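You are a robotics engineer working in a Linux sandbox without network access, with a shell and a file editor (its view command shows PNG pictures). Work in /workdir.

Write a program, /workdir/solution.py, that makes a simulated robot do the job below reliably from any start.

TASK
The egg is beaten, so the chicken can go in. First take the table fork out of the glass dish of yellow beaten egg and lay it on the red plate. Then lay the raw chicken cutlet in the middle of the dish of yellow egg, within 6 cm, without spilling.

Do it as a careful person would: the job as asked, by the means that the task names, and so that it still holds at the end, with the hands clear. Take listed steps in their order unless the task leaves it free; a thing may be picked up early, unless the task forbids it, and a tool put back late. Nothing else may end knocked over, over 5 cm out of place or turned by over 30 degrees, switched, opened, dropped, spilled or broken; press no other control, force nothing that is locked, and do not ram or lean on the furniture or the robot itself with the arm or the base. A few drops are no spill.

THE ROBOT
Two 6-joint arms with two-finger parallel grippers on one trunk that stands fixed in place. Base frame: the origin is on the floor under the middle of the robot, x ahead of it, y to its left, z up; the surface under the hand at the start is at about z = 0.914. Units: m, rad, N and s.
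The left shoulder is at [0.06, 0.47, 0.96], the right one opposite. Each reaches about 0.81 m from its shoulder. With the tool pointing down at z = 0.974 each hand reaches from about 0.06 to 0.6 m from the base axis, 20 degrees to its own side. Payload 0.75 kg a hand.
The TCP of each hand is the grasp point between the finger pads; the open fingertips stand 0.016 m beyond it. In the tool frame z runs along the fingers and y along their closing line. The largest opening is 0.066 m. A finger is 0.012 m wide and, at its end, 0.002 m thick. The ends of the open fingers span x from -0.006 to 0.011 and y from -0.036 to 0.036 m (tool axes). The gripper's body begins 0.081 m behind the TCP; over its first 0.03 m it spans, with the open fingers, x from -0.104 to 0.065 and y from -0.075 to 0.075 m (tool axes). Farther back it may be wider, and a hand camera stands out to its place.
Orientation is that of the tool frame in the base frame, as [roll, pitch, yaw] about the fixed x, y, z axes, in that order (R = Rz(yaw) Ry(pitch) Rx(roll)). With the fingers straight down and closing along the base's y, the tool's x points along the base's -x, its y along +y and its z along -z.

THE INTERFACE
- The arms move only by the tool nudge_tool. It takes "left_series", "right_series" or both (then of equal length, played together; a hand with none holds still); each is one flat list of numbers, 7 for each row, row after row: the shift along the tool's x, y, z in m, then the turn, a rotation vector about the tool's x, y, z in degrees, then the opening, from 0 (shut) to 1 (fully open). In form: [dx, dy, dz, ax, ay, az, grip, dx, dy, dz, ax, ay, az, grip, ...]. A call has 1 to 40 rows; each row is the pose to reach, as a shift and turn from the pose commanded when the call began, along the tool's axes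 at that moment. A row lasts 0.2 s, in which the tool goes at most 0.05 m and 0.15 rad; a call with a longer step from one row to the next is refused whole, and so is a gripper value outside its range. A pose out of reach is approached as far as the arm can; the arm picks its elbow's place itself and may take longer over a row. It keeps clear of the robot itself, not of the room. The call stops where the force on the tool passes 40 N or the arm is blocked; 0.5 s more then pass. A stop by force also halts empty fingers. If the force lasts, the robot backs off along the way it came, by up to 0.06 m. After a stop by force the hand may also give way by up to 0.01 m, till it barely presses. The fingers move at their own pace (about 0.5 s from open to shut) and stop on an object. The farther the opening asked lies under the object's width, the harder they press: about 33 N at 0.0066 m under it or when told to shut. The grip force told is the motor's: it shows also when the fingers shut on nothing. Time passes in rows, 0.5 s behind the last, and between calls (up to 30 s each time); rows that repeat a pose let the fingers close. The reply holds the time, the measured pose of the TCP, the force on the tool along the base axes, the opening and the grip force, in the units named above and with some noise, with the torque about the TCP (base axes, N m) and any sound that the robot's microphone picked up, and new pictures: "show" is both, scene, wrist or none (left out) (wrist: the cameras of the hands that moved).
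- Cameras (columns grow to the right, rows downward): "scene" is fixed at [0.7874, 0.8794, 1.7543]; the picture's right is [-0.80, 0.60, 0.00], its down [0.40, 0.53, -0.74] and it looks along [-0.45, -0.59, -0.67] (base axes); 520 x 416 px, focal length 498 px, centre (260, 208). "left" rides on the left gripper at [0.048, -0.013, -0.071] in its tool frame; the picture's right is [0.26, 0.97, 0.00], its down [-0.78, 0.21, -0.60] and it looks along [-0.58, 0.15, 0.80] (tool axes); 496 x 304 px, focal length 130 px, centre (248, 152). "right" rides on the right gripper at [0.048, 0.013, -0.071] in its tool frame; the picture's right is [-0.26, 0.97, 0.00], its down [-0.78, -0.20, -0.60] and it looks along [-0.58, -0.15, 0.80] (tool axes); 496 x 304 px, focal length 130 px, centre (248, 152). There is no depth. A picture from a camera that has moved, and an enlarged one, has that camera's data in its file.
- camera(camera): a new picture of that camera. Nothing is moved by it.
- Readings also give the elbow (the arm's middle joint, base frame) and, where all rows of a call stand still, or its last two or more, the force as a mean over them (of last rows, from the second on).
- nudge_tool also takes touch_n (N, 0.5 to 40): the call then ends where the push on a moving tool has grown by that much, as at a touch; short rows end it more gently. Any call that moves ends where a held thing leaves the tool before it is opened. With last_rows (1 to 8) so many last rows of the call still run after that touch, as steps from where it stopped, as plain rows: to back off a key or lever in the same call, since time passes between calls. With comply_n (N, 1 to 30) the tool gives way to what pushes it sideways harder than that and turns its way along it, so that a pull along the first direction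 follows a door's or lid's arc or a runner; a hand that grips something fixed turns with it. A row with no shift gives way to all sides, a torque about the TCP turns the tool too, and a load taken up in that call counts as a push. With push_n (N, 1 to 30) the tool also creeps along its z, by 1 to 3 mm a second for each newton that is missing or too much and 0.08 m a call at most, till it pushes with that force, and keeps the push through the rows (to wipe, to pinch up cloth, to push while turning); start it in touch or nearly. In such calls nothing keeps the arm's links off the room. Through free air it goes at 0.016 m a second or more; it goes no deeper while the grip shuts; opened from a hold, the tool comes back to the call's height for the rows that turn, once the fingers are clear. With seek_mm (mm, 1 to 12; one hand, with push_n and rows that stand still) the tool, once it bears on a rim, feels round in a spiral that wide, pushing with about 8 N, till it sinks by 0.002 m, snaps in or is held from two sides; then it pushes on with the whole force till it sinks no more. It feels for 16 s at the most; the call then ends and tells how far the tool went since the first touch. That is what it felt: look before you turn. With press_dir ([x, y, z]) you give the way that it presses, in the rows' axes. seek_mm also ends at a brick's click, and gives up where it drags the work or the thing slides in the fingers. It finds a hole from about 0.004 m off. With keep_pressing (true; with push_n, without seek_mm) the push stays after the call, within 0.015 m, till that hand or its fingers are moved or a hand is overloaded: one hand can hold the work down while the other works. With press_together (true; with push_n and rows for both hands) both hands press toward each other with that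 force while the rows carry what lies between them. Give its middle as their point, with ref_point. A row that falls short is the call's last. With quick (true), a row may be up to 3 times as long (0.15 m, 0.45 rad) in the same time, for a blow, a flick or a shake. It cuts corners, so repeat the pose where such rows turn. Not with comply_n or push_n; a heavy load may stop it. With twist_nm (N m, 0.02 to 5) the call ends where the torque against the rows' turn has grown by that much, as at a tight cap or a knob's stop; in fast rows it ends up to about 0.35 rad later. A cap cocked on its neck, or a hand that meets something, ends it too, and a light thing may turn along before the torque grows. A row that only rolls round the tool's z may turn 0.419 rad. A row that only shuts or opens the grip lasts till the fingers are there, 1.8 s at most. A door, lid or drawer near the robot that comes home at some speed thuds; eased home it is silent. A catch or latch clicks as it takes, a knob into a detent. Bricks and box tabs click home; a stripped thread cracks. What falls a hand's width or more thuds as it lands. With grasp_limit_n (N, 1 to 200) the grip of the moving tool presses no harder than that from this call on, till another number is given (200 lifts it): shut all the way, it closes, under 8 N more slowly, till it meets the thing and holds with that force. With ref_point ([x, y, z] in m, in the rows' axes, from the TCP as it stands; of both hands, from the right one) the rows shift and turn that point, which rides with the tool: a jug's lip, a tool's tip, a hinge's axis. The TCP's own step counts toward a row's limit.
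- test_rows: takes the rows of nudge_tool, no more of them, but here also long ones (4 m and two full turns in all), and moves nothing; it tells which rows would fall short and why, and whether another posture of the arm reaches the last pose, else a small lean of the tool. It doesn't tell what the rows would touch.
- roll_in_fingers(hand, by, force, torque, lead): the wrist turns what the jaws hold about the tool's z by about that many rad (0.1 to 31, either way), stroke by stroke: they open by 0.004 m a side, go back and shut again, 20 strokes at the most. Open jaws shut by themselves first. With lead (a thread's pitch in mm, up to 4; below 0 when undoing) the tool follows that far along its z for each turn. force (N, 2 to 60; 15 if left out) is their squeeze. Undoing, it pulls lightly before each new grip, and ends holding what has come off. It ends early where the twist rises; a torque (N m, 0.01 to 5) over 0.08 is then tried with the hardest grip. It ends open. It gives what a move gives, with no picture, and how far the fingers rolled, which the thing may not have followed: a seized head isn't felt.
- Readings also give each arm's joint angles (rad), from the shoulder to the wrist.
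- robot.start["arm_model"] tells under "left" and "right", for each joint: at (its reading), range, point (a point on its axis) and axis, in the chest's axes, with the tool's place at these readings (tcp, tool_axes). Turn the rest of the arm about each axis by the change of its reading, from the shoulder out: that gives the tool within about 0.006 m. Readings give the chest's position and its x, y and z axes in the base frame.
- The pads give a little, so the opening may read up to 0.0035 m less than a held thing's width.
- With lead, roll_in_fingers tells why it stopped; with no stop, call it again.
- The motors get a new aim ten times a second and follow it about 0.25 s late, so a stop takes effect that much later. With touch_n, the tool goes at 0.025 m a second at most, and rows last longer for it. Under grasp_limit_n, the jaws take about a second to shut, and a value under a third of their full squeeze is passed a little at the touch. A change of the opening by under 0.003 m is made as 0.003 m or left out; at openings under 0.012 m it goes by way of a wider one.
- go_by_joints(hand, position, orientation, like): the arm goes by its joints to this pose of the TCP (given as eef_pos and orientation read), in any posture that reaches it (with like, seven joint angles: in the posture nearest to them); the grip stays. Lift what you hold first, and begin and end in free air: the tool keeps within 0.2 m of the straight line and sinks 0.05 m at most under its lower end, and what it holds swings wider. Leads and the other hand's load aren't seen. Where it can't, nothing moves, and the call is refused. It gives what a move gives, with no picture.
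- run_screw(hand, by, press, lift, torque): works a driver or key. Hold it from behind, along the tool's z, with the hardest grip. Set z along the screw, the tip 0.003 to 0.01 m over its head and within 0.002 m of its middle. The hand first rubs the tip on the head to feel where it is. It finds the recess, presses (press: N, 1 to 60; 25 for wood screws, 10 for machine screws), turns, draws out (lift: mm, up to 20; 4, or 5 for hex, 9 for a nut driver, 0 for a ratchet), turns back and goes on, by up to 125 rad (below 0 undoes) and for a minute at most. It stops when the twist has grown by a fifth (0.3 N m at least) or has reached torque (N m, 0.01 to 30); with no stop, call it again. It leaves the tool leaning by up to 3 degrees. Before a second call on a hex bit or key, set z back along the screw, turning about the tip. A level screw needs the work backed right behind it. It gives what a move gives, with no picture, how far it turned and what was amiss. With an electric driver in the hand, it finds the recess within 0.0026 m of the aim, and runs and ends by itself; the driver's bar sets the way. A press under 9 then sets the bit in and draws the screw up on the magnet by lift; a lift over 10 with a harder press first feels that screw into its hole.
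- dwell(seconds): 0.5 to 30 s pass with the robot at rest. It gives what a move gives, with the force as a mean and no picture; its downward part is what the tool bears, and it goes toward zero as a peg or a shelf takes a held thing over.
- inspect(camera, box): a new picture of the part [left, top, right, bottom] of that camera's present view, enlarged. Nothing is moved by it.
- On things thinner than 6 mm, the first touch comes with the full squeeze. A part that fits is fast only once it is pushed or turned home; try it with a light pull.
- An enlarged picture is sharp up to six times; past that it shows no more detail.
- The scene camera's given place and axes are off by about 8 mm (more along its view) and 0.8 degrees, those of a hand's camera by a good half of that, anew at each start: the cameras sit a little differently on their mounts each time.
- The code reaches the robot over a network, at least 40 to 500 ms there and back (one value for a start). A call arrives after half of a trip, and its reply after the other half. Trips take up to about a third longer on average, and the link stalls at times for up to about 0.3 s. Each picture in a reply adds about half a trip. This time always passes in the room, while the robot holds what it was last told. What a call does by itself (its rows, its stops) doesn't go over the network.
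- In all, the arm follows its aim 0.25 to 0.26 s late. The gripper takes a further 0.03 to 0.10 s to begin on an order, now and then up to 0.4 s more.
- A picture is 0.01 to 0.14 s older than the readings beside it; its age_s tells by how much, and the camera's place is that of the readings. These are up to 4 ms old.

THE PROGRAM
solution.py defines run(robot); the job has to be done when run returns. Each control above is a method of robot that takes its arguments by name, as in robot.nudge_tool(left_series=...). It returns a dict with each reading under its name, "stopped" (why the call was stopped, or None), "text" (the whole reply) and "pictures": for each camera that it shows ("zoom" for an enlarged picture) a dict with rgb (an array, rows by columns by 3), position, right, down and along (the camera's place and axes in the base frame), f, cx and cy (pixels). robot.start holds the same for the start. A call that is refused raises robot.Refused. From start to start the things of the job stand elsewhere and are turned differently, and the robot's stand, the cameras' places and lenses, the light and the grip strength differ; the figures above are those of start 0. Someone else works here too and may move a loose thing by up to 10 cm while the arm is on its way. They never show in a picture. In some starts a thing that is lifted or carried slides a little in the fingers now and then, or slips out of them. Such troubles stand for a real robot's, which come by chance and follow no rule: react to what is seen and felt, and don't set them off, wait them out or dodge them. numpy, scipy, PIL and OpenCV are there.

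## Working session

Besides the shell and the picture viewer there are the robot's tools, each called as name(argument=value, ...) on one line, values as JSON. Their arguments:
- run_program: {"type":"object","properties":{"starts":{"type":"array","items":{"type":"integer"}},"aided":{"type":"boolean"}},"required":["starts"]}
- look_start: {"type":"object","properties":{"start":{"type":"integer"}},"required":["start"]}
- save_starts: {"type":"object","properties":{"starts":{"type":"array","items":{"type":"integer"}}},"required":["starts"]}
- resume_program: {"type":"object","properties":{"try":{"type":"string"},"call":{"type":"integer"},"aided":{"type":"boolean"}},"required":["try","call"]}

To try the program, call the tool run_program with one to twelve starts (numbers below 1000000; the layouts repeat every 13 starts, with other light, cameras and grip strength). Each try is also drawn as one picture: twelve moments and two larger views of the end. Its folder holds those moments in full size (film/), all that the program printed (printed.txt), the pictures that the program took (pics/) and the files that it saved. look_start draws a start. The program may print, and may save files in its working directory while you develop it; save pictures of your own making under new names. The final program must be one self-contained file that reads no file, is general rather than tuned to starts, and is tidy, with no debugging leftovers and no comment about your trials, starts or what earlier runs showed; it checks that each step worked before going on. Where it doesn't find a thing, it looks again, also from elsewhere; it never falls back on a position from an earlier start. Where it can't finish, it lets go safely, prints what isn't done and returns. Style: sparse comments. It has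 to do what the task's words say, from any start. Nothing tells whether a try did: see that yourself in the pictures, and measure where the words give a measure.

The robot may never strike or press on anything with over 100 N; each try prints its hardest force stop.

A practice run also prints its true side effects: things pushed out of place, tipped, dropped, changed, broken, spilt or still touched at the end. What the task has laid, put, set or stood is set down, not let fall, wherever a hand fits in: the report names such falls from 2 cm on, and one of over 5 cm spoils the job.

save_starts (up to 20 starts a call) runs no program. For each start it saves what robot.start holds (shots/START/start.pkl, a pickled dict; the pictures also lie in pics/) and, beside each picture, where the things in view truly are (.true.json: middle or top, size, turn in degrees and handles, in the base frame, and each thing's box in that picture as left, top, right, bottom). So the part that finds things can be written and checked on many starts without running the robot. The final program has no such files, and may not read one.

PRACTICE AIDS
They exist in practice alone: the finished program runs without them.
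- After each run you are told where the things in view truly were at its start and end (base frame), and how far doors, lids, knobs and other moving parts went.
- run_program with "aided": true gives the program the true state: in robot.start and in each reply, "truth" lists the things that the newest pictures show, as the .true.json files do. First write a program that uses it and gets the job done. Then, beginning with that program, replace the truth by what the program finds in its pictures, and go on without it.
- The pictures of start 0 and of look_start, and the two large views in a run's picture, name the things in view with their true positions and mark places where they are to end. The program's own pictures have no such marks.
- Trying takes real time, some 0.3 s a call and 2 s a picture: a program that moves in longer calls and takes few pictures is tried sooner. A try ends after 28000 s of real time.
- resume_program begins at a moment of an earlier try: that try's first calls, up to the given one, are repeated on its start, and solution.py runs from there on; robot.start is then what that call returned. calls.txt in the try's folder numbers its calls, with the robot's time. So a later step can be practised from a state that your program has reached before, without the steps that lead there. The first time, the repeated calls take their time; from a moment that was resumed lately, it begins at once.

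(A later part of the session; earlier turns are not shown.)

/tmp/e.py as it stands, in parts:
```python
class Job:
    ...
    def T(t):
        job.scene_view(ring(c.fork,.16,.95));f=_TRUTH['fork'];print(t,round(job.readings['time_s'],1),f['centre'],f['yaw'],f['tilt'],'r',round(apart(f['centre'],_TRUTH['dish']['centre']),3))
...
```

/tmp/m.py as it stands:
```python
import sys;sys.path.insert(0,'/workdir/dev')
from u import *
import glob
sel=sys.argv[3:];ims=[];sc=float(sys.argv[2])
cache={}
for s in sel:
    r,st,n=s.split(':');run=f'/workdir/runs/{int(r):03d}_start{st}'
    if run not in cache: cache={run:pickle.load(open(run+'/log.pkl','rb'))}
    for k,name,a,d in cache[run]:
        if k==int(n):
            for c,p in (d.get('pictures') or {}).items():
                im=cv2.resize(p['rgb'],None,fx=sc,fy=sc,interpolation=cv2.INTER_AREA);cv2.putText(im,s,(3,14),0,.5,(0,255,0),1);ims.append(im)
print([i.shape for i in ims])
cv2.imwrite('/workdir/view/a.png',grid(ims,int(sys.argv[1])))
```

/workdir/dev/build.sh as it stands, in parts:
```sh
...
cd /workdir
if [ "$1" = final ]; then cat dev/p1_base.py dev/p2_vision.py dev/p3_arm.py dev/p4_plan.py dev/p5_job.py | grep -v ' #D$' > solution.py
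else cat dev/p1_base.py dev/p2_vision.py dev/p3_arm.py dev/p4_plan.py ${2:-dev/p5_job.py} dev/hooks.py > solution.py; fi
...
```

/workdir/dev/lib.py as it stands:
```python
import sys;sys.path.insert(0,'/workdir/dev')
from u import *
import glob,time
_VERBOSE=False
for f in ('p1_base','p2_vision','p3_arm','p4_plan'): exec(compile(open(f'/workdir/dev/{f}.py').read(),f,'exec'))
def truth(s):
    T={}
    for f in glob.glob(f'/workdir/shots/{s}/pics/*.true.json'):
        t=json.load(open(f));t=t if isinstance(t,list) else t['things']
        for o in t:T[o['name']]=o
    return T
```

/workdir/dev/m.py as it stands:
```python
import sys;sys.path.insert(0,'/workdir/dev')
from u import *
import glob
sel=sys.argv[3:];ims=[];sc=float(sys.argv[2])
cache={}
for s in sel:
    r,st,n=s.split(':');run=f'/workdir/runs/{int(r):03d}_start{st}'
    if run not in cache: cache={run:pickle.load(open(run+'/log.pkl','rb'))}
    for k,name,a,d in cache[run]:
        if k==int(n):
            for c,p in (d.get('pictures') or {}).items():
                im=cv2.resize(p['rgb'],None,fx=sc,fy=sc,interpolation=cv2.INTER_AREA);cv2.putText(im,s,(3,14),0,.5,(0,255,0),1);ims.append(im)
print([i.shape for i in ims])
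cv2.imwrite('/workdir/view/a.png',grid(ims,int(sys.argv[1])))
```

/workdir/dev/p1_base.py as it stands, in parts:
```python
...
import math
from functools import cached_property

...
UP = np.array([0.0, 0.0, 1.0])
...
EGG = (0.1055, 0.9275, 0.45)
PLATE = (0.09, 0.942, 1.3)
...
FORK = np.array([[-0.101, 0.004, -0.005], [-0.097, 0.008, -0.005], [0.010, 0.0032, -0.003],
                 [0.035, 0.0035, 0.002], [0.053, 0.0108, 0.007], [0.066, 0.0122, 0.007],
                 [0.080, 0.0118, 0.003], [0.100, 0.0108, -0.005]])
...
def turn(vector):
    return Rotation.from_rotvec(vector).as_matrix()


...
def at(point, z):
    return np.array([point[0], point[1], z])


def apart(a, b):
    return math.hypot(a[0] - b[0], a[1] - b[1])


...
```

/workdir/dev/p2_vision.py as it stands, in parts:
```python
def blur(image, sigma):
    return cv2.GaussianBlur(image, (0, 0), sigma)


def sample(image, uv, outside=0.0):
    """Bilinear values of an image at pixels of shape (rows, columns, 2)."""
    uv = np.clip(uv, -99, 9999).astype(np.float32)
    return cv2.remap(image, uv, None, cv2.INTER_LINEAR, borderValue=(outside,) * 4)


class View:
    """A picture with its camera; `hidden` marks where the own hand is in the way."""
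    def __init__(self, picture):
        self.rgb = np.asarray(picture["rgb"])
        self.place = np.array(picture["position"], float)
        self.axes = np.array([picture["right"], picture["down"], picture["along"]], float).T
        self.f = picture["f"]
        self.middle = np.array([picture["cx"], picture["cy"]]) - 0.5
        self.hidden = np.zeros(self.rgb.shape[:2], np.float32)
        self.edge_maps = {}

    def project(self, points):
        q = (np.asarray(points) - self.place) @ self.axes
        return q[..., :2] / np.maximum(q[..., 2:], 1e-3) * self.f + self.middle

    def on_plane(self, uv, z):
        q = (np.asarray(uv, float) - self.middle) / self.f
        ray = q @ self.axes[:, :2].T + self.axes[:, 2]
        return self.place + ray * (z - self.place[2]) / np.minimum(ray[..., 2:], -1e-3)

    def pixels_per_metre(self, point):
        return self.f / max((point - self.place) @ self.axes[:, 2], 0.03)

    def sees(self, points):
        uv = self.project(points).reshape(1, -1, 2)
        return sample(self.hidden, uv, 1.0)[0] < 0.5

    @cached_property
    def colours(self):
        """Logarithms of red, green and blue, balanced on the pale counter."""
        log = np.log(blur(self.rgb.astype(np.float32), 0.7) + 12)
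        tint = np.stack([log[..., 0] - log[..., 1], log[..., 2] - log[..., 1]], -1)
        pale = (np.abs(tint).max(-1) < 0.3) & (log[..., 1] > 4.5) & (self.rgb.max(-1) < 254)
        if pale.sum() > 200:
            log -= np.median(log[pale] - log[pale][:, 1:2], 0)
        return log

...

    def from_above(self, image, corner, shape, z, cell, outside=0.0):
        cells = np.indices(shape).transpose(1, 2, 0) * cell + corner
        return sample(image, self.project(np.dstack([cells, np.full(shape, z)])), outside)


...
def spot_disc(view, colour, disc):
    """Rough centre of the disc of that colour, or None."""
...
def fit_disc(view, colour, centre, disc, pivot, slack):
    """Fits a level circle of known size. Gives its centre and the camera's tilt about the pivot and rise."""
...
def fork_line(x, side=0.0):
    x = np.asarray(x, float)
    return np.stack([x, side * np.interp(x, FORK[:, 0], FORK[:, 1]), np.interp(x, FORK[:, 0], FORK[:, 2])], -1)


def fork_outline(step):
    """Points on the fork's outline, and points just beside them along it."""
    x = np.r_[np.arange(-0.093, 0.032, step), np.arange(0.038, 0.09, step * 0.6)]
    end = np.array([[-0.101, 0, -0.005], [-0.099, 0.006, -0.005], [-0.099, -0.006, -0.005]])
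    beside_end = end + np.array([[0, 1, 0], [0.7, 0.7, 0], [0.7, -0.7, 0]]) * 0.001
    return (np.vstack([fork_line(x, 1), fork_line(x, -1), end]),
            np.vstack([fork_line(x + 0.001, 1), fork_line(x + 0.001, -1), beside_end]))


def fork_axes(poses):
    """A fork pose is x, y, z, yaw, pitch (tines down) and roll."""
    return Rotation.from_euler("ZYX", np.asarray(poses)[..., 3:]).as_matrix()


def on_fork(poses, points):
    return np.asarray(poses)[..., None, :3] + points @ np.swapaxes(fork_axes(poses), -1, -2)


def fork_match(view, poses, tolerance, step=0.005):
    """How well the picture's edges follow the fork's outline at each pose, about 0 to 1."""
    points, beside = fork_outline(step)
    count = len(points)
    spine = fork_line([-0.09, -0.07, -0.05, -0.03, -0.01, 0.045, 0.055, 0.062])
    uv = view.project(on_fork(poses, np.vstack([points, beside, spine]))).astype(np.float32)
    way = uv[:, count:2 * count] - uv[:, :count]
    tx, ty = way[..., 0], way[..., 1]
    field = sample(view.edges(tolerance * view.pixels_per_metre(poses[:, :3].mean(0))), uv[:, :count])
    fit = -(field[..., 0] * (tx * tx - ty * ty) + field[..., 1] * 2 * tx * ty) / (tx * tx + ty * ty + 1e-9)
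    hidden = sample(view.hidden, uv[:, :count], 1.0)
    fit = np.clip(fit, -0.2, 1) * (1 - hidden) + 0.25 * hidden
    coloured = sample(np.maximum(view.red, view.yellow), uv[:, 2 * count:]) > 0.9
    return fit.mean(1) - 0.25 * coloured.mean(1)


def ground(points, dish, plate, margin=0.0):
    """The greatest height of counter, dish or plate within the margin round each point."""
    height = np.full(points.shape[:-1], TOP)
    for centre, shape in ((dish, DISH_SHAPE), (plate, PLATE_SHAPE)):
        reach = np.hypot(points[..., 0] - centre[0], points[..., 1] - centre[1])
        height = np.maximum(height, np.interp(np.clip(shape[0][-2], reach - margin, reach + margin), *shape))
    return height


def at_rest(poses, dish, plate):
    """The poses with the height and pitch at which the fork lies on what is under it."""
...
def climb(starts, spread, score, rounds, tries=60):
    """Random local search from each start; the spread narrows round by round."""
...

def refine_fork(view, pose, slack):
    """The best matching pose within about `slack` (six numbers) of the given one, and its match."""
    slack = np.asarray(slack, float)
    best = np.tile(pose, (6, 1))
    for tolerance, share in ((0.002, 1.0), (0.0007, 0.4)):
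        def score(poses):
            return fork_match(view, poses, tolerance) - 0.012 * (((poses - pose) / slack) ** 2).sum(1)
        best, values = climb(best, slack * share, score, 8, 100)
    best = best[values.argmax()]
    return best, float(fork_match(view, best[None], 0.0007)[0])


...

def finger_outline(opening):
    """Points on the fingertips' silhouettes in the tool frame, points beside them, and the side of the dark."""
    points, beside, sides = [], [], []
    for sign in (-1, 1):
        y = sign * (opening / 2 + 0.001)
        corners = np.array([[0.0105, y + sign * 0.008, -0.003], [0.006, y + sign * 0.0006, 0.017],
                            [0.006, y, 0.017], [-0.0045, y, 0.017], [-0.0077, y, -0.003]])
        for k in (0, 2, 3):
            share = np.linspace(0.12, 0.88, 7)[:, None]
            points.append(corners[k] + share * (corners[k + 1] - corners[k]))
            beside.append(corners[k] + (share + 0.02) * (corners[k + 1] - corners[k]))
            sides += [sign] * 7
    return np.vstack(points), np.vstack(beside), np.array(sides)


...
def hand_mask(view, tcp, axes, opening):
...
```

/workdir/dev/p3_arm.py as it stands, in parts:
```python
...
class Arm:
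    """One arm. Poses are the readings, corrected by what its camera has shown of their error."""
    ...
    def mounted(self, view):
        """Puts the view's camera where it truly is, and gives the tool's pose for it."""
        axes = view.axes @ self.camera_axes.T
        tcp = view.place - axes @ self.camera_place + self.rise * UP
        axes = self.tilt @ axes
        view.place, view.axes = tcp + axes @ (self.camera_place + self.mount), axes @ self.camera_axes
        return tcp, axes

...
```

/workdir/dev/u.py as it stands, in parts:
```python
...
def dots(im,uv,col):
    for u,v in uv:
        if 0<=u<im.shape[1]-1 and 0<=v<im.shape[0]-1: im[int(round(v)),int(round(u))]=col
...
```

View /workdir/view/a.png

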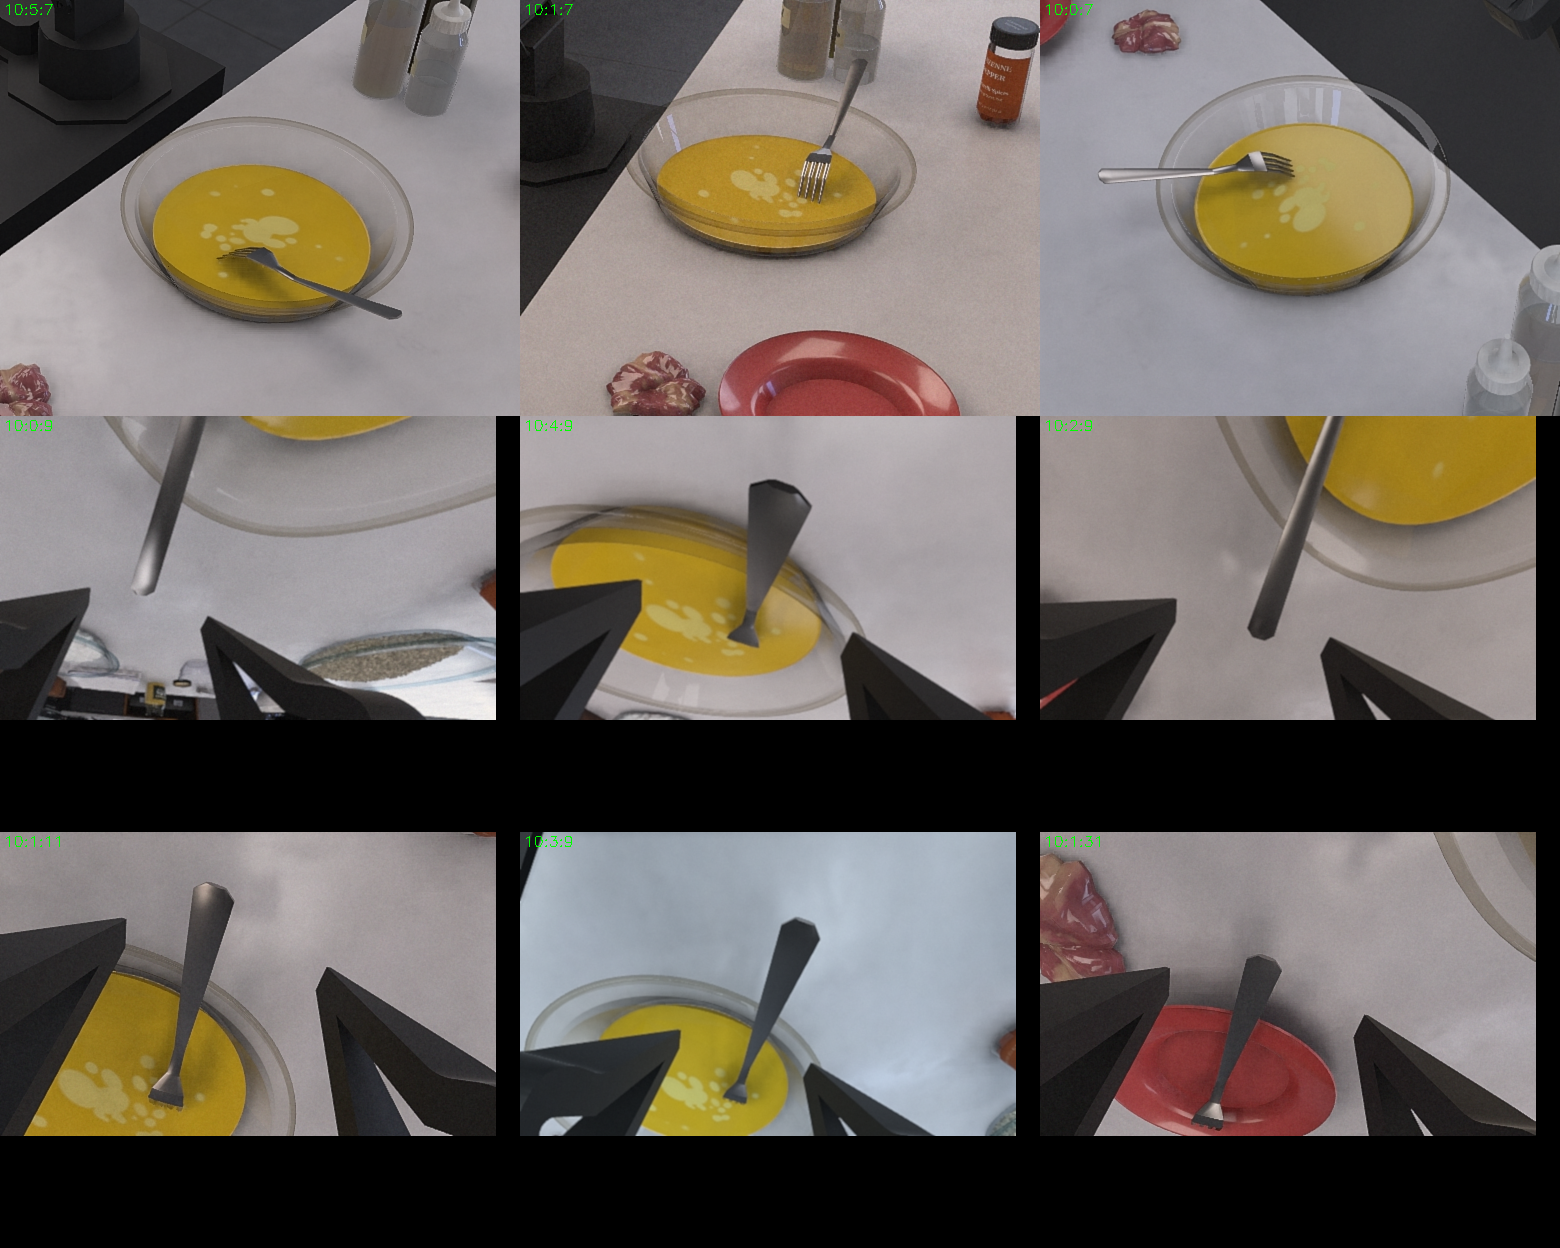

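```bash
cd /workdir; cat > dev/mkbench.py <<'E'
# builds bench/RUN.pkl: calibrated views with the true fork, from the old logs
exec(open('/workdir/dev/lib.py').read())
import os
os.makedirs('bench',exist_ok=True)
for run in sorted(glob.glob('runs/009*')+glob.glob('runs/010*')+glob.glob('runs/011*')):
    s=int(run.split('start')[1]);st=pickle.load(open(f'shots/{s}/start.pkl','rb'))
    L=pickle.load(open(run+'/log.pkl','rb'));rd=dict(st)
    arms={k:Arm(None,rd,k) for k in('left','right')}
    last=None;out=[];seen=set();T={}
    for n,name,a,d in L:
        if name=='nudge_tool': rd.update({k:v for k,v in d.items() if k!='pictures'})
        if name in('inspect','camera'):
            last=(n,a,d);t=d.get('truth'); t=t if isinstance(t,list) or t is None else t['things']
            for o in t or []: T[o['name']]=o
        if name=='dbg' and a['text'].split()[0] in('find_fork','sight_fork'):
            cam=last[1]['camera'];v=View(list(last[2]['pictures'].values())[0])
            if cam=='scene': v.place=v.place+a['shift'];tcp=None
            else:
                arm=arms[cam];arm.tilt,arm.rise,arm.mount=a['arms'][cam=='right'];arm.rise=0
                tcp,axes=arm.mounted(v);v.hidden=hand_mask(v,tcp,axes,0.066)
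            f=T['table fork']
            key=(cam,a['text'].split()[0],tuple(np.round(np.array(f['centre'])/0.02)),tuple(np.round(v.on_plane([250,170],0.93)/0.04)))
            if key in seen: continue
            seen.add(key)
            out.append(dict(id=f"{int(run[5:8])}:{s}:{last[0]}",cam=cam,kind=a['text'].split()[0],rgb=v.rgb,place=v.place,axes=v.axes,f=v.f,middle=v.middle,hidden=v.hidden>0.5,tcp=tcp,
                dish=np.array(T['egg pie dish']['centre'][:2]),plate=np.array(T['red side plate']['centre'][:2]) if 'red side plate' in T else a['plate'],fork=f))
    pickle.dump(out,open(f'bench/{run[5:]}.pkl','wb'));print(run,len(out))
E
python3 dev/mkbench.py; python3 dev/m.py 3 1 10:3:22 10:3:24 10:3:41 10:4:22 10:3:58 10:3:37
```

```text
runs/009_start7 3
runs/010_start0 7
runs/010_start1 12
runs/010_start2 3
runs/010_start3 32
runs/010_start4 5
runs/010_start5 5
runs/011_start7 4
[(416, 520, 3), (304, 496, 3), (304, 496, 3), (416, 520, 3), (304, 496, 3), (304, 496, 3)]
```

View /workdir/view/a.png

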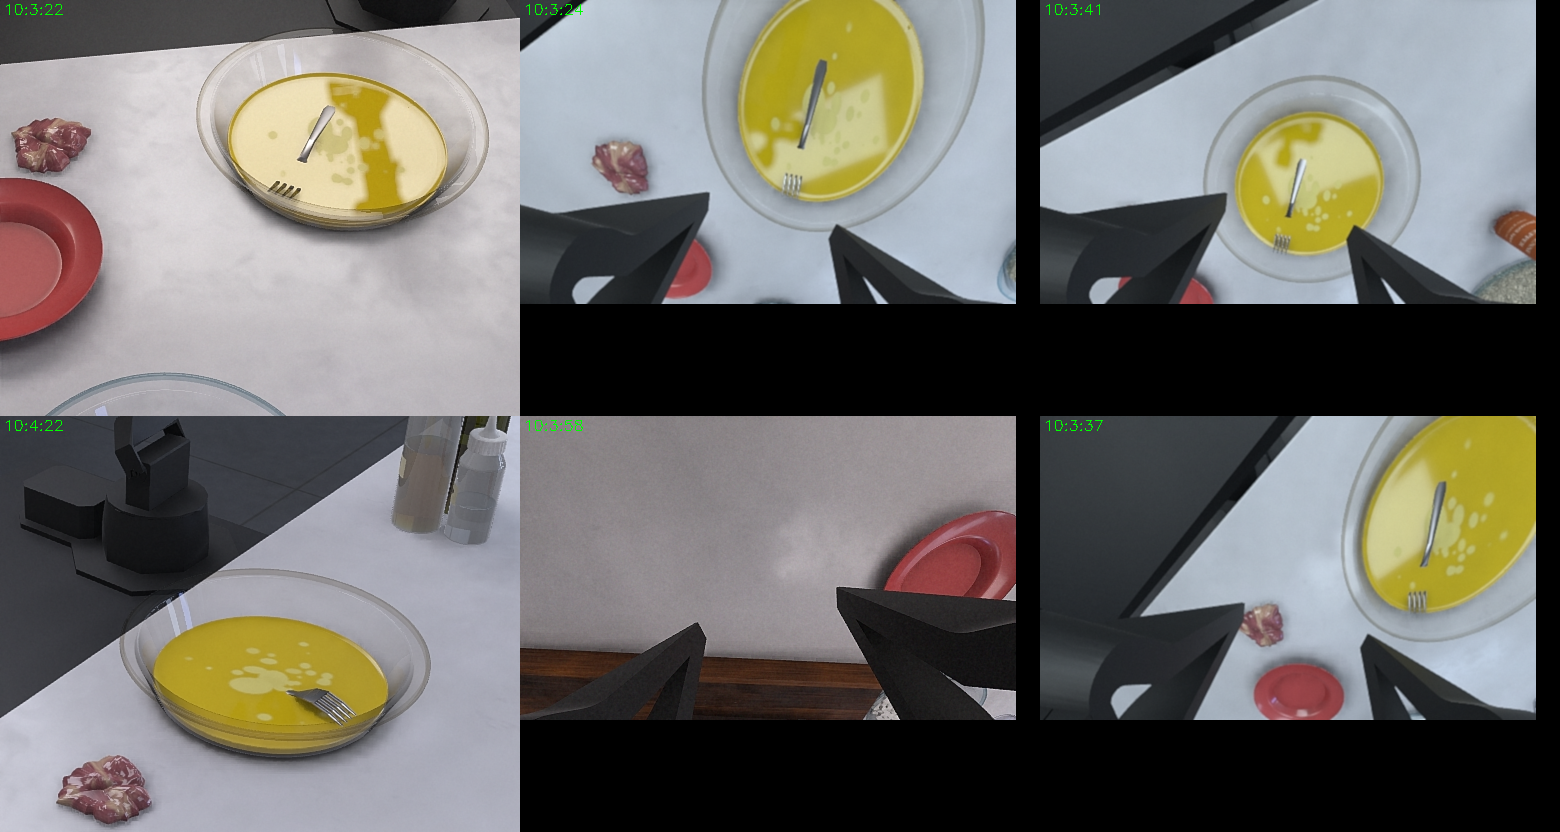

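```bash
cd /workdir; cp -r dev dev_old2; python3 - <<'E'
import re
p='dev/p2_vision.py';s=open(p).read()
a=s.index('    @cached_property\n    def thin_edges');b=s.index('    def from_above')
s=s[:a]+'''    def features(self, sigma):
        """Lightness, two hues and how far from grey, smoothed by about sigma pixels."""
        sigma = round(max(sigma, 0.3), 1)
        if sigma not in self.smoothed:
            r, g, b = cv2.split(blur(self.colours, sigma))
            tint = (np.maximum(np.maximum(r, g), b) - np.minimum(np.minimum(r, g), b) - 0.1) / 0.25
            self.smoothed[sigma] = np.dstack([(r + g + b) / 3, (r - g) / 2, (g - b) / 2, tint.clip(0, 1)])
        return self.smoothed[sigma]

'''+s[b:]
s=s.replace('self.edge_maps = {}','self.smoothed = {}')
a=s.index('def fork_outline');b=s.index('def fork_axes')
s=s[:a]+'''@lru_cache
def fork_sections(gap, step):
    """Cuts across the fork as four points each (outside, inside, inside, outside), and their weights.

    The last three cuts are the handle's end, and the two before them lie past it, where no fork should be.
    """
    x = np.r_[np.arange(-0.094, 0.032, step), np.arange(0.04, 0.095, step * 0.7), -0.111, -0.121]
    width = np.interp(x, FORK[1:, 0], FORK[1:, 1])
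    inner = (width - gap).clip(0)
    cuts = np.repeat(fork_line(x)[:, None], 4, 1)
    cuts[..., 1] = np.stack([-width - gap, -inner, inner, width + gap], 1)
    ends = [fork_line(-0.101 + gap * np.array([-1.5, 1.5, 1.5, -1.5])) + [0, y, 0] for y in (-0.002, 0, 0.002)]
    weights = np.r_[np.where(x[:-2] > 0.072, 0.5, 1) * step / 0.2, -0.05, -0.05, 0.03, 0.03, 0.03]
    return np.vstack([cuts, ends]), weights


'''+s[b:]
a=s.index('def fork_match');b=s.index('def ground')
s=s[:a]+'''def fork_match(view, poses, dish, gap, step=0.005):
    """How much each pose shows a grey strip of the fork's shape, set off on both sides; about 1 at best."""
    cuts, weights = fork_sections(gap, step)
    points = on_fork(poses, cuts.reshape(-1, 3))
    uv = view.project(points)
    values = sample(view.features(0.5 * gap * view.pixels_per_metre(poses[:, :3].mean(0))), uv)
    values = values.reshape(len(poses), -1, 4, 4)
    inner, outer = values[:, :, 1:3], values[:, :, ::3]
    power = ((inner - outer)[..., :3] ** 2).sum(-1)
    edge = power / (power + EDGE ** 2)
    stain = (inner[..., 0, 3] + inner[..., 1, 3]) / 2
    flank = np.minimum(outer[..., 0, 3], outer[..., 1, 3])
    strip = np.minimum(edge[..., 0], edge[..., 1]) * (1 - stain) * (1 + FLANK * flank)
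    middle = points[:, 1::4]
    in_egg = np.hypot(middle[..., 0] - dish[0], middle[..., 1] - dish[1]) < EGG[0]
    sunk = in_egg * ((EGG[1] + 0.004 - middle[..., 2]) / 0.004).clip(0, 1)
    evidence = strip - (BASE + STAIN * stain) * (1 - sunk) * (weights > 0)
    hidden = sample(view.hidden, uv, 1.0).reshape(len(poses), -1, 4)
    return (evidence * (1 - np.maximum(hidden[..., 0], hidden[..., 3]))) @ weights


'''+s[b:]
a=s.index('def refine_fork');b=s.index('def finger_outline')
s=s[:a]+'''def refine_fork(view, pose, dish, slack):
    """The best matching pose within about `slack` (six numbers) of the given one, and its match."""
    slack = np.asarray(slack, float)
    best = np.tile(pose, (4, 1))
    for gap, share in ((0.0018, 1.0), (0.001, 0.4)):
        def score(poses):
            return fork_match(view, poses, dish, gap) - 0.012 * (((poses - pose) / slack) ** 2).sum(1)
        best, values = climb(best, slack * share, score, 8, 100)
    best = best[values.argmax()]
    return best, float(fork_match(view, best[None], dish, 0.0018)[0])


def search_fork(view, centre, radius, dish, plate, yaws=np.radians(np.arange(0, 360, 3)), rolls=(0, math.pi)):
    """The best resting pose of the fork with its middle within the radius, and its match."""
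    along, across = np.meshgrid(np.arange(-radius, radius, 0.014), np.arange(-radius, radius, 0.004))
    inside = np.hypot(along, across) < radius
    grid = np.stack([along[inside], across[inside]], 1)
    seeds = []
    for yaw, roll in itertools.product(yaws, rolls):
        poses = np.zeros((len(grid), 6))
        poses[:, :2], poses[:, 3], poses[:, 5] = grid @ turn(yaw * UP)[:2, :2].T + centre[:2], yaw, roll
        poses = at_rest(poses, dish, plate)
        values = fork_match(view, poses, dish, 0.0035, 0.014)
        seeds += [(values[k], poses[k]) for k in np.argsort(-values)[:3]]
    seeds = np.array([pose for _, pose in sorted(seeds, key=lambda seed: -seed[0])[:60]])
    best, values = climb(seeds, np.array([0.005, 0.005, 0, 0.035, 0, 0]),
                         lambda poses: fork_match(view, at_rest(poses, dish, plate), dish, 0.0022, 0.008), 6, 40)
    slack = [0.004, 0.004, 0.002, 0.03, 0.02, 0.15]
    fits = [refine_fork(view, pose, dish, slack) for pose in at_rest(best[np.argsort(-values)[:4]], dish, plate)]
    return max(fits, key=lambda fit: fit[1])


'''+s[b:]
s='EDGE,FLANK,BASE,STAIN=0.15,0.7,0.25,0.7\n'+s
open(p,'w').write(s)
p='dev/p1_base.py';s=open(p).read()
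s=s.replace('from functools import cached_property','from functools import cached_property, lru_cache')
open(p,'w').write(s)
E
cat > dev/bench.py <<'E'
exec(open('/workdir/dev/lib.py').read())
from multiprocessing import Pool
cv2.setNumThreads(1)
def mkview(b):
    v=View(dict(rgb=b['rgb'],position=b['place'],right=b['axes'][:,0],down=b['axes'][:,1],along=b['axes'][:,2],f=b['f'],cx=b['middle'][0]+.5,cy=b['middle'][1]+.5));v.hidden=b['hidden'].astype(np.float32);return v
def true_pose(f):
    t=math.radians(f['tilt']);up=t>1.57
    return np.array([*f['centre'],math.radians(f['yaw']),(t-math.pi) if up else t,math.pi*up])
def align(b,v):
    # put the view in the true frame with the disc nearest to the fork
    tp=true_pose(b['fork'])
    for c,col,disc in sorted([(b['dish'],v.yellow,EGG),(b['plate'],v.red,PLATE)],key=lambda t:apart(t[0],tp)):
        piv=v.place if b['tcp'] is None else b['tcp']
        sl=[.002,.002,.008] if b['tcp'] is None else [.02,.02,.001]
        fit=fit_disc(v,col,c,disc,piv,np.array(sl))
        if fit is None:
            r=spot_disc(v,col,disc);fit=None if r is None else fit_disc(v,col,r,disc,piv,np.array(sl))
        if fit is not None and apart(fit[0],c)<.06:
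            v.place=piv+fit[1]@(v.place-piv)+fit[2]*UP+at(c-fit[0],0);v.axes=fit[1]@v.axes;return True
    return False
def draw(v,pose,im,col):
    x=np.linspace(-.101,.1,40)
    for side in(-1,1): dots(im,v.project(on_fork(pose,fork_line(x,side))),col)
def one(b):
    v=mkview(b);ok=align(b,v);tp=true_pose(b['fork']);t0=time.time()
    vis=v.sees(on_fork(tp,fork_line(np.linspace(-.1,.1,11)))).mean()
    if b['kind']=='sight_fork' and vis>.3:
        pose,m=search_fork(v,tp+[.004,-.005,0,0,0,0],0.03,b['dish'],b['plate'],tp[3]+np.arange(-0.3,0.3,0.04),[tp[5]])
    else:
        c=v.on_plane([v.rgb.shape[1]/2,v.rgb.shape[0]/2],.95)
        if vis>.5 and apart(c,tp)>.12: c=tp[:3]+[.03,.04,0]
        pose,m=search_fork(v,c,0.135,b['dish'],b['plate'])
    e=(on_fork(pose,fork_line([-.08,.06]))-on_fork(tp,fork_line([-.08,.06])))*1000
    good=np.abs(e).max()<15
    im=v.rgb.copy();draw(v,pose,im,(0,255,0) if good else (255,0,255));cv2.putText(im,f"{b['id']} {m:.2f}",(3,14),0,.5,(0,255,0),1)
    return f"{b['id']:10} {b['cam']:5} {b['kind'][:5]} al{int(ok)} vis {vis:.1f} m {m:.2f} {'OK ' if good else 'BAD'} roll {pose[5]:.1f}/{tp[5]:.1f} z {tp[2]:.3f} "+(f"e {e[0].round()} {e[1].round()}" if good else '')+f" {time.time()-t0:.1f}s",im
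if __name__=='__main__':
    B=[b for f in sorted(glob.glob('/workdir/bench/*.pkl')) for b in pickle.load(open(f,'rb'))]
    if len(sys.argv)>1: B=[b for b in B if any(b['id']==a or (a.endswith(':') and b['id'].startswith(a)) for a in sys.argv[1:])]
    with Pool(2) as p: R=p.map(one,B,1)
    for t,_ in R: print(t)
    pickle.dump({b['id']:r[1] for b,r in zip(B,R)},open('/tmp/bench_ims.pkl','wb'))
    if len(B)<=12: cv2.imwrite('/workdir/view/a.png',grid([r[1] for r in R],3))
E
OMP_NUM_THREADS=1 OPENBLAS_NUM_THREADS=1 python3 dev/bench.py
```

```text
9:7:7      scene find_ al1 vis 1.0 m 0.40 OK  roll 0.0/0.0 z 0.963 e [ 3. -2. -4.] [-2.  3. -2.] 4.7s
9:7:9      left  sight al0 vis 1.0 m 0.65 OK  roll 0.1/0.0 z 0.963 e [ 7. 11. -9.] [ 5. 15. -2.] 0.7s
9:7:25     scene find_ al1 vis 1.0 m 0.81 OK  roll 0.1/0.0 z 0.947 e [-3.  3. -2.] [-1.  6. -5.] 3.7s
10:0:7     scene find_ al1 vis 1.0 m 0.26 BAD roll 3.0/0.0 z 0.963  3.7s
10:0:9     left  sight al0 vis 0.5 m 0.17 BAD roll 0.0/0.0 z 0.963  0.7s
10:0:31    scene find_ al1 vis 1.0 m 0.47 OK  roll 0.0/0.0 z 0.953 e [ 0. -1. -2.] [ 0. -1. -2.] 3.9s
10:0:33    left  sight al1 vis 1.0 m 0.81 OK  roll -0.0/0.0 z 0.953 e [-1. -2.  1.] [-2.  0. -4.] 0.6s
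10:0:45    scene find_ al1 vis 1.0 m 0.43 OK  roll 0.0/0.0 z 0.954 e [-0.  0. -1.] [-1. -0. -4.] 3.7s
10:0:47    left  sight al1 vis 1.0 m 0.76 OK  roll 0.1/0.0 z 0.954 e [ 2. -3.  4.] [ 1.  2. -3.] 0.7s
10:0:64    scene find_ al1 vis 1.0 m 0.37 OK  roll 0.1/0.0 z 0.948 e [-2. -4. -1.] [-4. -5. -3.] 3.9s
10:1:7     scene find_ al1 vis 1.0 m 0.52 OK  roll 0.1/0.0 z 0.963 e [ 2.  6. -2.] [-2.  6.  0.] 3.5s
10:1:9     left  find_ al1 vis 1.0 m 0.39 BAD roll 3.2/0.0 z 0.963  4.0s
10:1:11    left  sight al0 vis 1.0 m 0.89 OK  roll 0.1/0.0 z 0.963 e [-1. -2. -2.] [-5. -1. -2.] 0.6s
10:1:29    scene find_ al1 vis 1.0 m 0.70 OK  roll 0.0/0.0 z 0.947 e [-1.  2.  0.] [ 1.  4. -2.] 3.6s
10:1:31    left  sight al1 vis 1.0 m 0.94 OK  roll -0.0/0.0 z 0.947 e [5. 0. 1.] [ 3. -1. -3.] 0.7s
10:1:33    left  sight al1 vis 1.0 m 0.98 OK  roll 0.0/0.0 z 0.947 e [3. 1. 2.] [ 1. -0. -2.] 0.7s
10:1:73    scene find_ al1 vis 1.0 m 0.70 OK  roll 0.0/0.0 z 0.947 e [-1.  1.  1.] [ 1.  2. -2.] 3.9s
10:1:75    left  sight al1 vis 1.0 m 0.95 OK  roll -0.0/0.0 z 0.947 e [5. 1. 0.] [ 2. -2. -2.] 0.6s
10:1:77    left  sight al1 vis 1.0 m 0.97 OK  roll -0.0/0.0 z 0.947 e [3. 1. 2.] [ 0. -1. -2.] 0.6s
10:1:98    left  sight al1 vis 1.0 m 0.99 OK  roll -0.0/0.0 z 0.947 e [3. 1. 2.] [ 2. -0. -2.] 0.6s
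10:1:156   scene find_ al1 vis 1.0 m 0.71 OK  roll -0.0/0.0 z 0.947 e [-1. -1.  0.] [2. 2. 1.] 3.7s
10:1:158   left  sight al1 vis 1.0 m 0.93 OK  roll -0.1/0.0 z 0.947 e [3. 2. 0.] [ 2.  1. -1.] 0.7s
10:2:7     scene find_ al1 vis 1.0 m 0.36 OK  roll -0.0/0.0 z 0.963 e [-0. -2. -3.] [-2. -4. -3.] 4.0s
10:2:9     left  sight al0 vis 0.5 m 0.36 OK  roll 0.0/0.0 z 0.963 e [-1. -9.  1.] [ 4. -2. -1.] 0.7s
10:2:28    scene find_ al1 vis 1.0 m 0.47 OK  roll 0.2/0.0 z 0.947 e [-4. -2. -0.] [-4. -2. -3.] 3.7s
10:3:7     scene find_ al1 vis 1.0 m 0.33 OK  roll 0.1/0.0 z 0.963 e [-1.  1. -3.] [-3.  0. -3.] 4.0s
10:3:9     left  sight al1 vis 1.0 m 0.71 OK  roll -0.0/0.0 z 0.963 e [ 1.  2. -4.] [-0. -0. -2.] 0.6s
10:3:22    scene find_ al1 vis 1.0 m 0.07 BAD roll 3.2/3.1 z 0.923  3.9s
10:3:24    left  find_ al1 vis 0.9 m 0.06 BAD roll 3.1/3.1 z 0.923  4.1s
10:3:26    scene find_ al1 vis 1.0 m 0.14 BAD roll 3.2/3.1 z 0.923  3.9s
10:3:27    scene find_ al1 vis 1.0 m 0.13 BAD roll 3.3/3.1 z 0.923  3.8s
10:3:28    scene find_ al1 vis 1.0 m 0.15 BAD roll 3.1/3.1 z 0.923  3.6s
10:3:29    scene find_ al1 vis 1.0 m 0.03 BAD roll -0.1/3.1 z 0.923  3.6s
10:3:30    scene find_ al1 vis 0.0 m 0.02 BAD roll -0.0/3.1 z 0.923  3.6s
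10:3:31    scene find_ al1 vis 0.0 m 0.04 BAD roll 3.2/3.1 z 0.923  3.7s
10:3:32    scene find_ al1 vis 1.0 m 0.36 BAD roll -0.1/3.1 z 0.923  3.6s
10:3:34    scene find_ al1 vis 0.0 m -0.00 BAD roll 3.1/3.1 z 0.923  3.8s
10:3:35    scene find_ al1 vis 0.0 m 0.04 BAD roll 3.2/3.1 z 0.923  3.7s
10:3:37    left  find_ al1 vis 1.0 m 0.13 BAD roll 0.0/3.1 z 0.923  3.7s
10:3:39    left  find_ al1 vis 0.6 m 0.32 BAD roll 3.1/3.1 z 0.923  3.7s
10:3:41    left  find_ al1 vis 1.0 m 0.37 BAD roll -0.3/3.1 z 0.923  3.7s
10:3:43    left  find_ al1 vis 0.8 m 0.33 BAD roll 3.2/3.1 z 0.923  3.8s
10:3:46    right find_ al1 vis 0.2 m 0.16 BAD roll 3.0/3.1 z 0.923  3.6s
10:3:48    right find_ al1 vis 0.0 m 0.03 BAD roll -0.0/3.1 z 0.923  3.7s
10:3:51    left  find_ al1 vis 0.8 m 0.39 OK  roll 3.2/3.1 z 0.923 e [ 0. -3. -1.] [3. 2. 3.] 3.7s
10:3:53    left  find_ al1 vis 0.4 m 0.06 BAD roll 3.2/3.1 z 0.923  3.8s
10:3:56    right find_ al1 vis 0.0 m 0.06 BAD roll 0.0/3.1 z 0.923  3.7s
10:3:58    right find_ al0 vis 0.0 m 0.02 BAD roll 3.1/3.1 z 0.923  3.8s
10:3:61    scene find_ al1 vis 0.0 m 0.11 BAD roll 3.1/3.1 z 0.923  3.9s
10:3:63    right find_ al0 vis 0.0 m 0.12 BAD roll -0.0/3.1 z 0.923  3.9s
10:3:71    scene find_ al1 vis 0.0 m 0.13 BAD roll 3.2/3.1 z 0.923  4.0s
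10:3:73    right find_ al0 vis 0.0 m 0.05 BAD roll 0.0/3.1 z 0.923  3.9s
10:3:76    scene find_ al1 vis 0.0 m 0.10 BAD roll 3.2/3.1 z 0.923  3.9s
10:3:78    right find_ al0 vis 0.0 m 0.02 BAD roll 0.0/3.1 z 0.923  4.0s
10:3:83    right find_ al0 vis 0.0 m 0.01 BAD roll 3.1/3.1 z 0.923  3.6s
10:3:88    right find_ al0 vis 0.0 m 0.02 BAD roll 0.0/3.1 z 0.923  4.0s
10:3:93    right find_ al0 vis 0.0 m 0.03 BAD roll -0.0/3.1 z 0.923  3.5s
10:4:7     scene find_ al1 vis 1.0 m 0.44 OK  roll 0.2/0.0 z 0.963 e [-6.  2. -2.] [-5.  4. -0.] 3.7s
10:4:9     left  sight al1 vis 1.0 m 0.96 OK  roll 0.1/0.0 z 0.963 e [ 3. -1. -5.] [ 3. -1. -2.] 0.7s
10:4:22    scene find_ al1 vis 1.0 m 0.32 BAD roll 3.3/0.0 z 0.927  3.6s
10:4:24    scene find_ al1 vis 1.0 m -0.03 BAD roll 3.1/0.0 z 0.927  3.8s
10:4:26    scene find_ al1 vis 1.0 m -0.03 BAD roll 3.1/0.0 z 0.927  3.7s
10:5:7     scene find_ al1 vis 1.0 m 0.25 BAD roll 3.2/0.0 z 0.963  3.7s
10:5:9     left  sight al1 vis 1.0 m 0.46 OK  roll 0.2/0.0 z 0.963 e [ 9.  2. -2.] [ 8. -3.  1.] 0.7s
10:5:12    scene find_ al1 vis 1.0 m 0.31 OK  roll 0.1/0.0 z 0.963 e [ 2.  2. -1.] [ 3.  4. -4.] 3.6s
10:5:29    left  sight al1 vis 0.5 m 0.33 OK  roll 0.2/0.0 z 0.963 e [ 7.  7. -0.] [ 7.  0. -1.] 0.6s
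10:5:34    left  sight al1 vis 1.0 m 0.46 OK  roll 0.2/0.0 z 0.963 e [ 8.  8. -0.] [7. 0. 1.] 0.6s
11:7:7     scene find_ al1 vis 1.0 m 0.40 OK  roll 0.0/0.0 z 0.963 e [ 2. -1. -5.] [-2.  4. -2.] 3.7s
11:7:9     left  sight al0 vis 1.0 m 0.63 BAD roll 0.1/0.0 z 0.963  0.7s
11:7:30    scene find_ al1 vis 1.0 m 0.36 OK  roll -0.1/0.0 z 0.951 e [ 2.  1. -0.] [-0.  2. -4.] 3.7s
11:7:32    left  sight al1 vis 1.0 m 0.93 OK  roll -0.0/0.0 z 0.951 e [ 5. -4.  4.] [-1.  2. -3.] 0.7s
```

```bash
cd /workdir; export OMP_NUM_THREADS=1 OPENBLAS_NUM_THREADS=1; python3 dev/bench.py 10:0:7 10:0:9 10:1:9 10:5:7 10:3:22 10:3:41 10:4:22 10:3:7 10:2:7 >/dev/null
```

```text
(no output)
```

View /workdir/view/a.png

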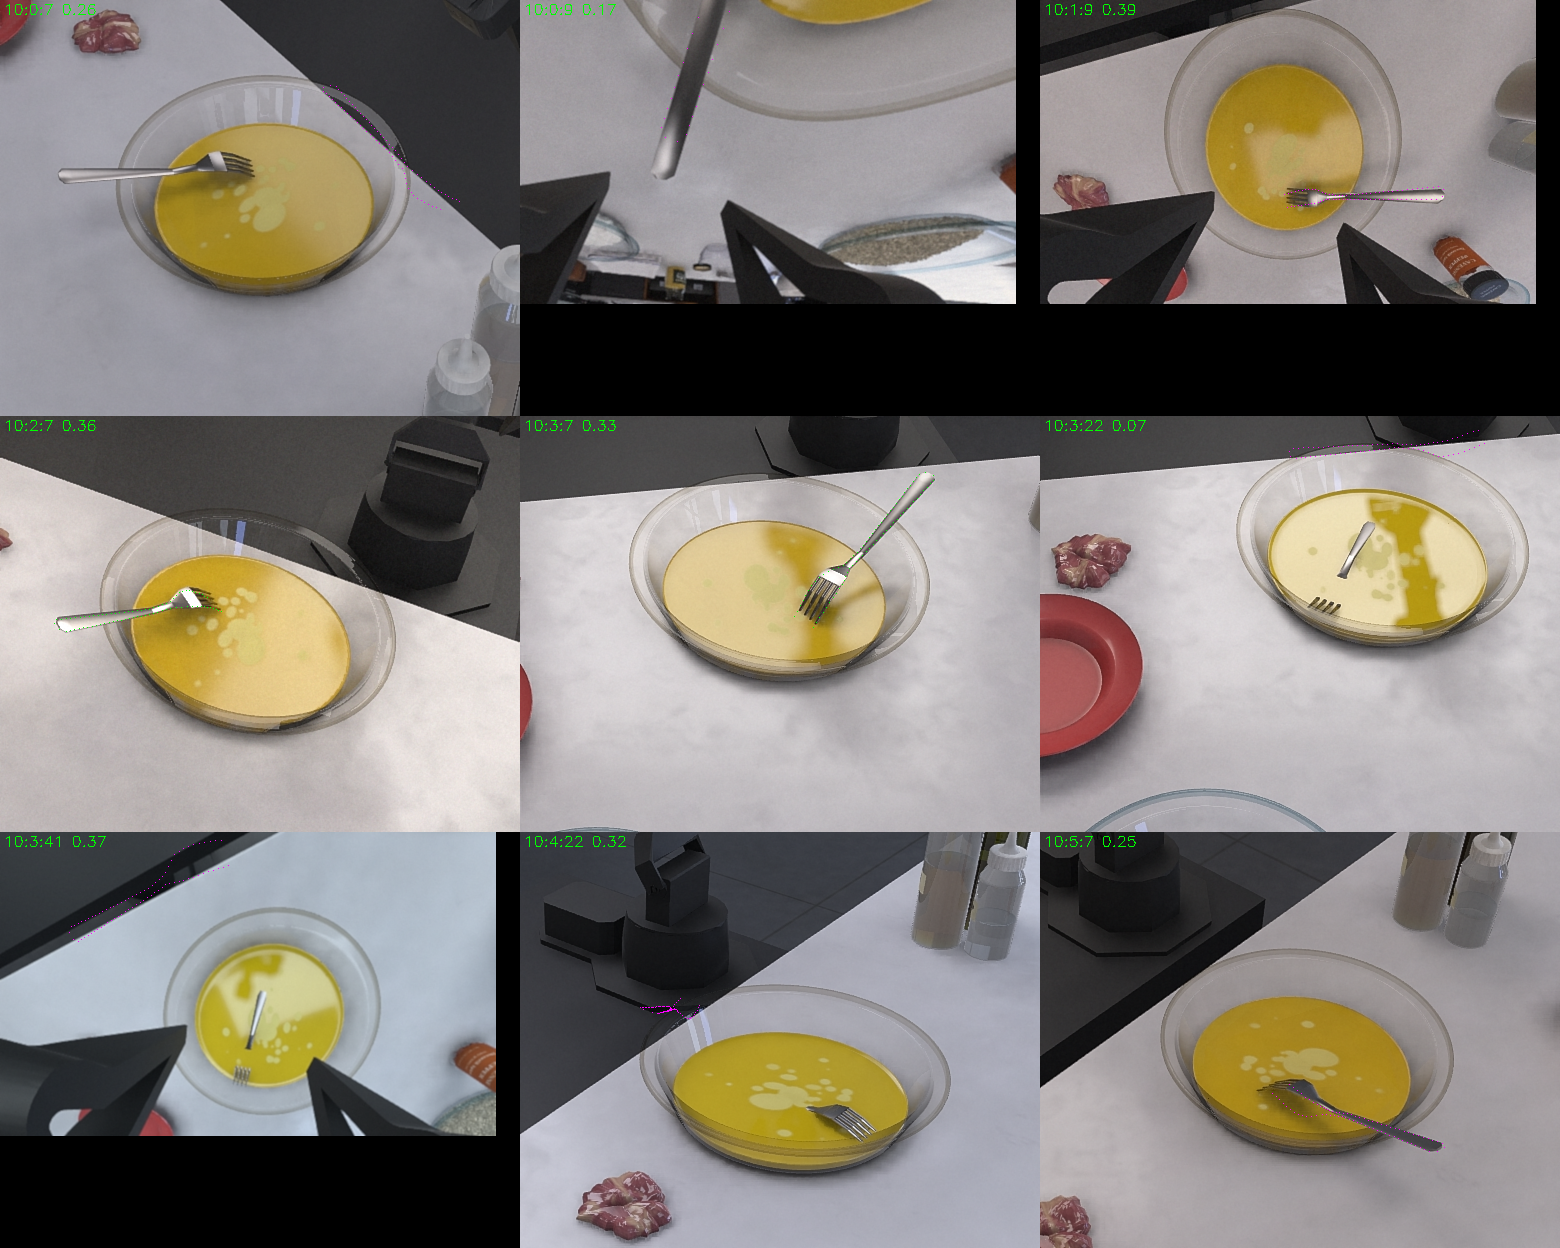

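```bash
cd /workdir; export OMP_NUM_THREADS=1 OPENBLAS_NUM_THREADS=1; cat > /tmp/v.py <<'E'
exec(open('/workdir/dev/bench.py').read().split("if __name__")[0])
B={b['id']:b for f in sorted(glob.glob('/workdir/bench/*.pkl')) for b in pickle.load(open(f,'rb'))}
ims=[]
for k in sys.argv[1:]:
    b=B[k];v=mkview(b);tp=true_pose(b['fork'])
    ppm=max(v.pixels_per_metre(p) for p in on_fork(tp,fork_line([-.1,0,.1])))
    size=min(int(0.025*ppm)*2+1,151)
    bg=cv2.medianBlur(v.rgb,size)
    L=np.log(blur(v.rgb.astype(np.float32),.6)+12);Lb=np.log(bg.astype(np.float32)+12)
    d=((L-Lb)**2).mean(-1)
    r,g,bl=cv2.split(v.colours);T=((np.maximum(np.maximum(r,g),bl)-np.minimum(np.minimum(r,g),bl)-.1)/.25).clip(0,1)
    S=d/(d+.15**2)*(1-T)
    ims.append(np.dstack([S,S,np.maximum(S,T*.5)]).__mul__(255).astype(np.uint8))
cv2.imwrite('/workdir/view/a.png',grid(ims,3))
E
python3 /tmp/v.py 10:0:7 10:0:9 10:1:9 10:5:7 10:3:22 10:3:41 10:4:22 10:3:7 10:2:7 10:0:64 10:4:9 10:1:31
```

```text
(no output)
```

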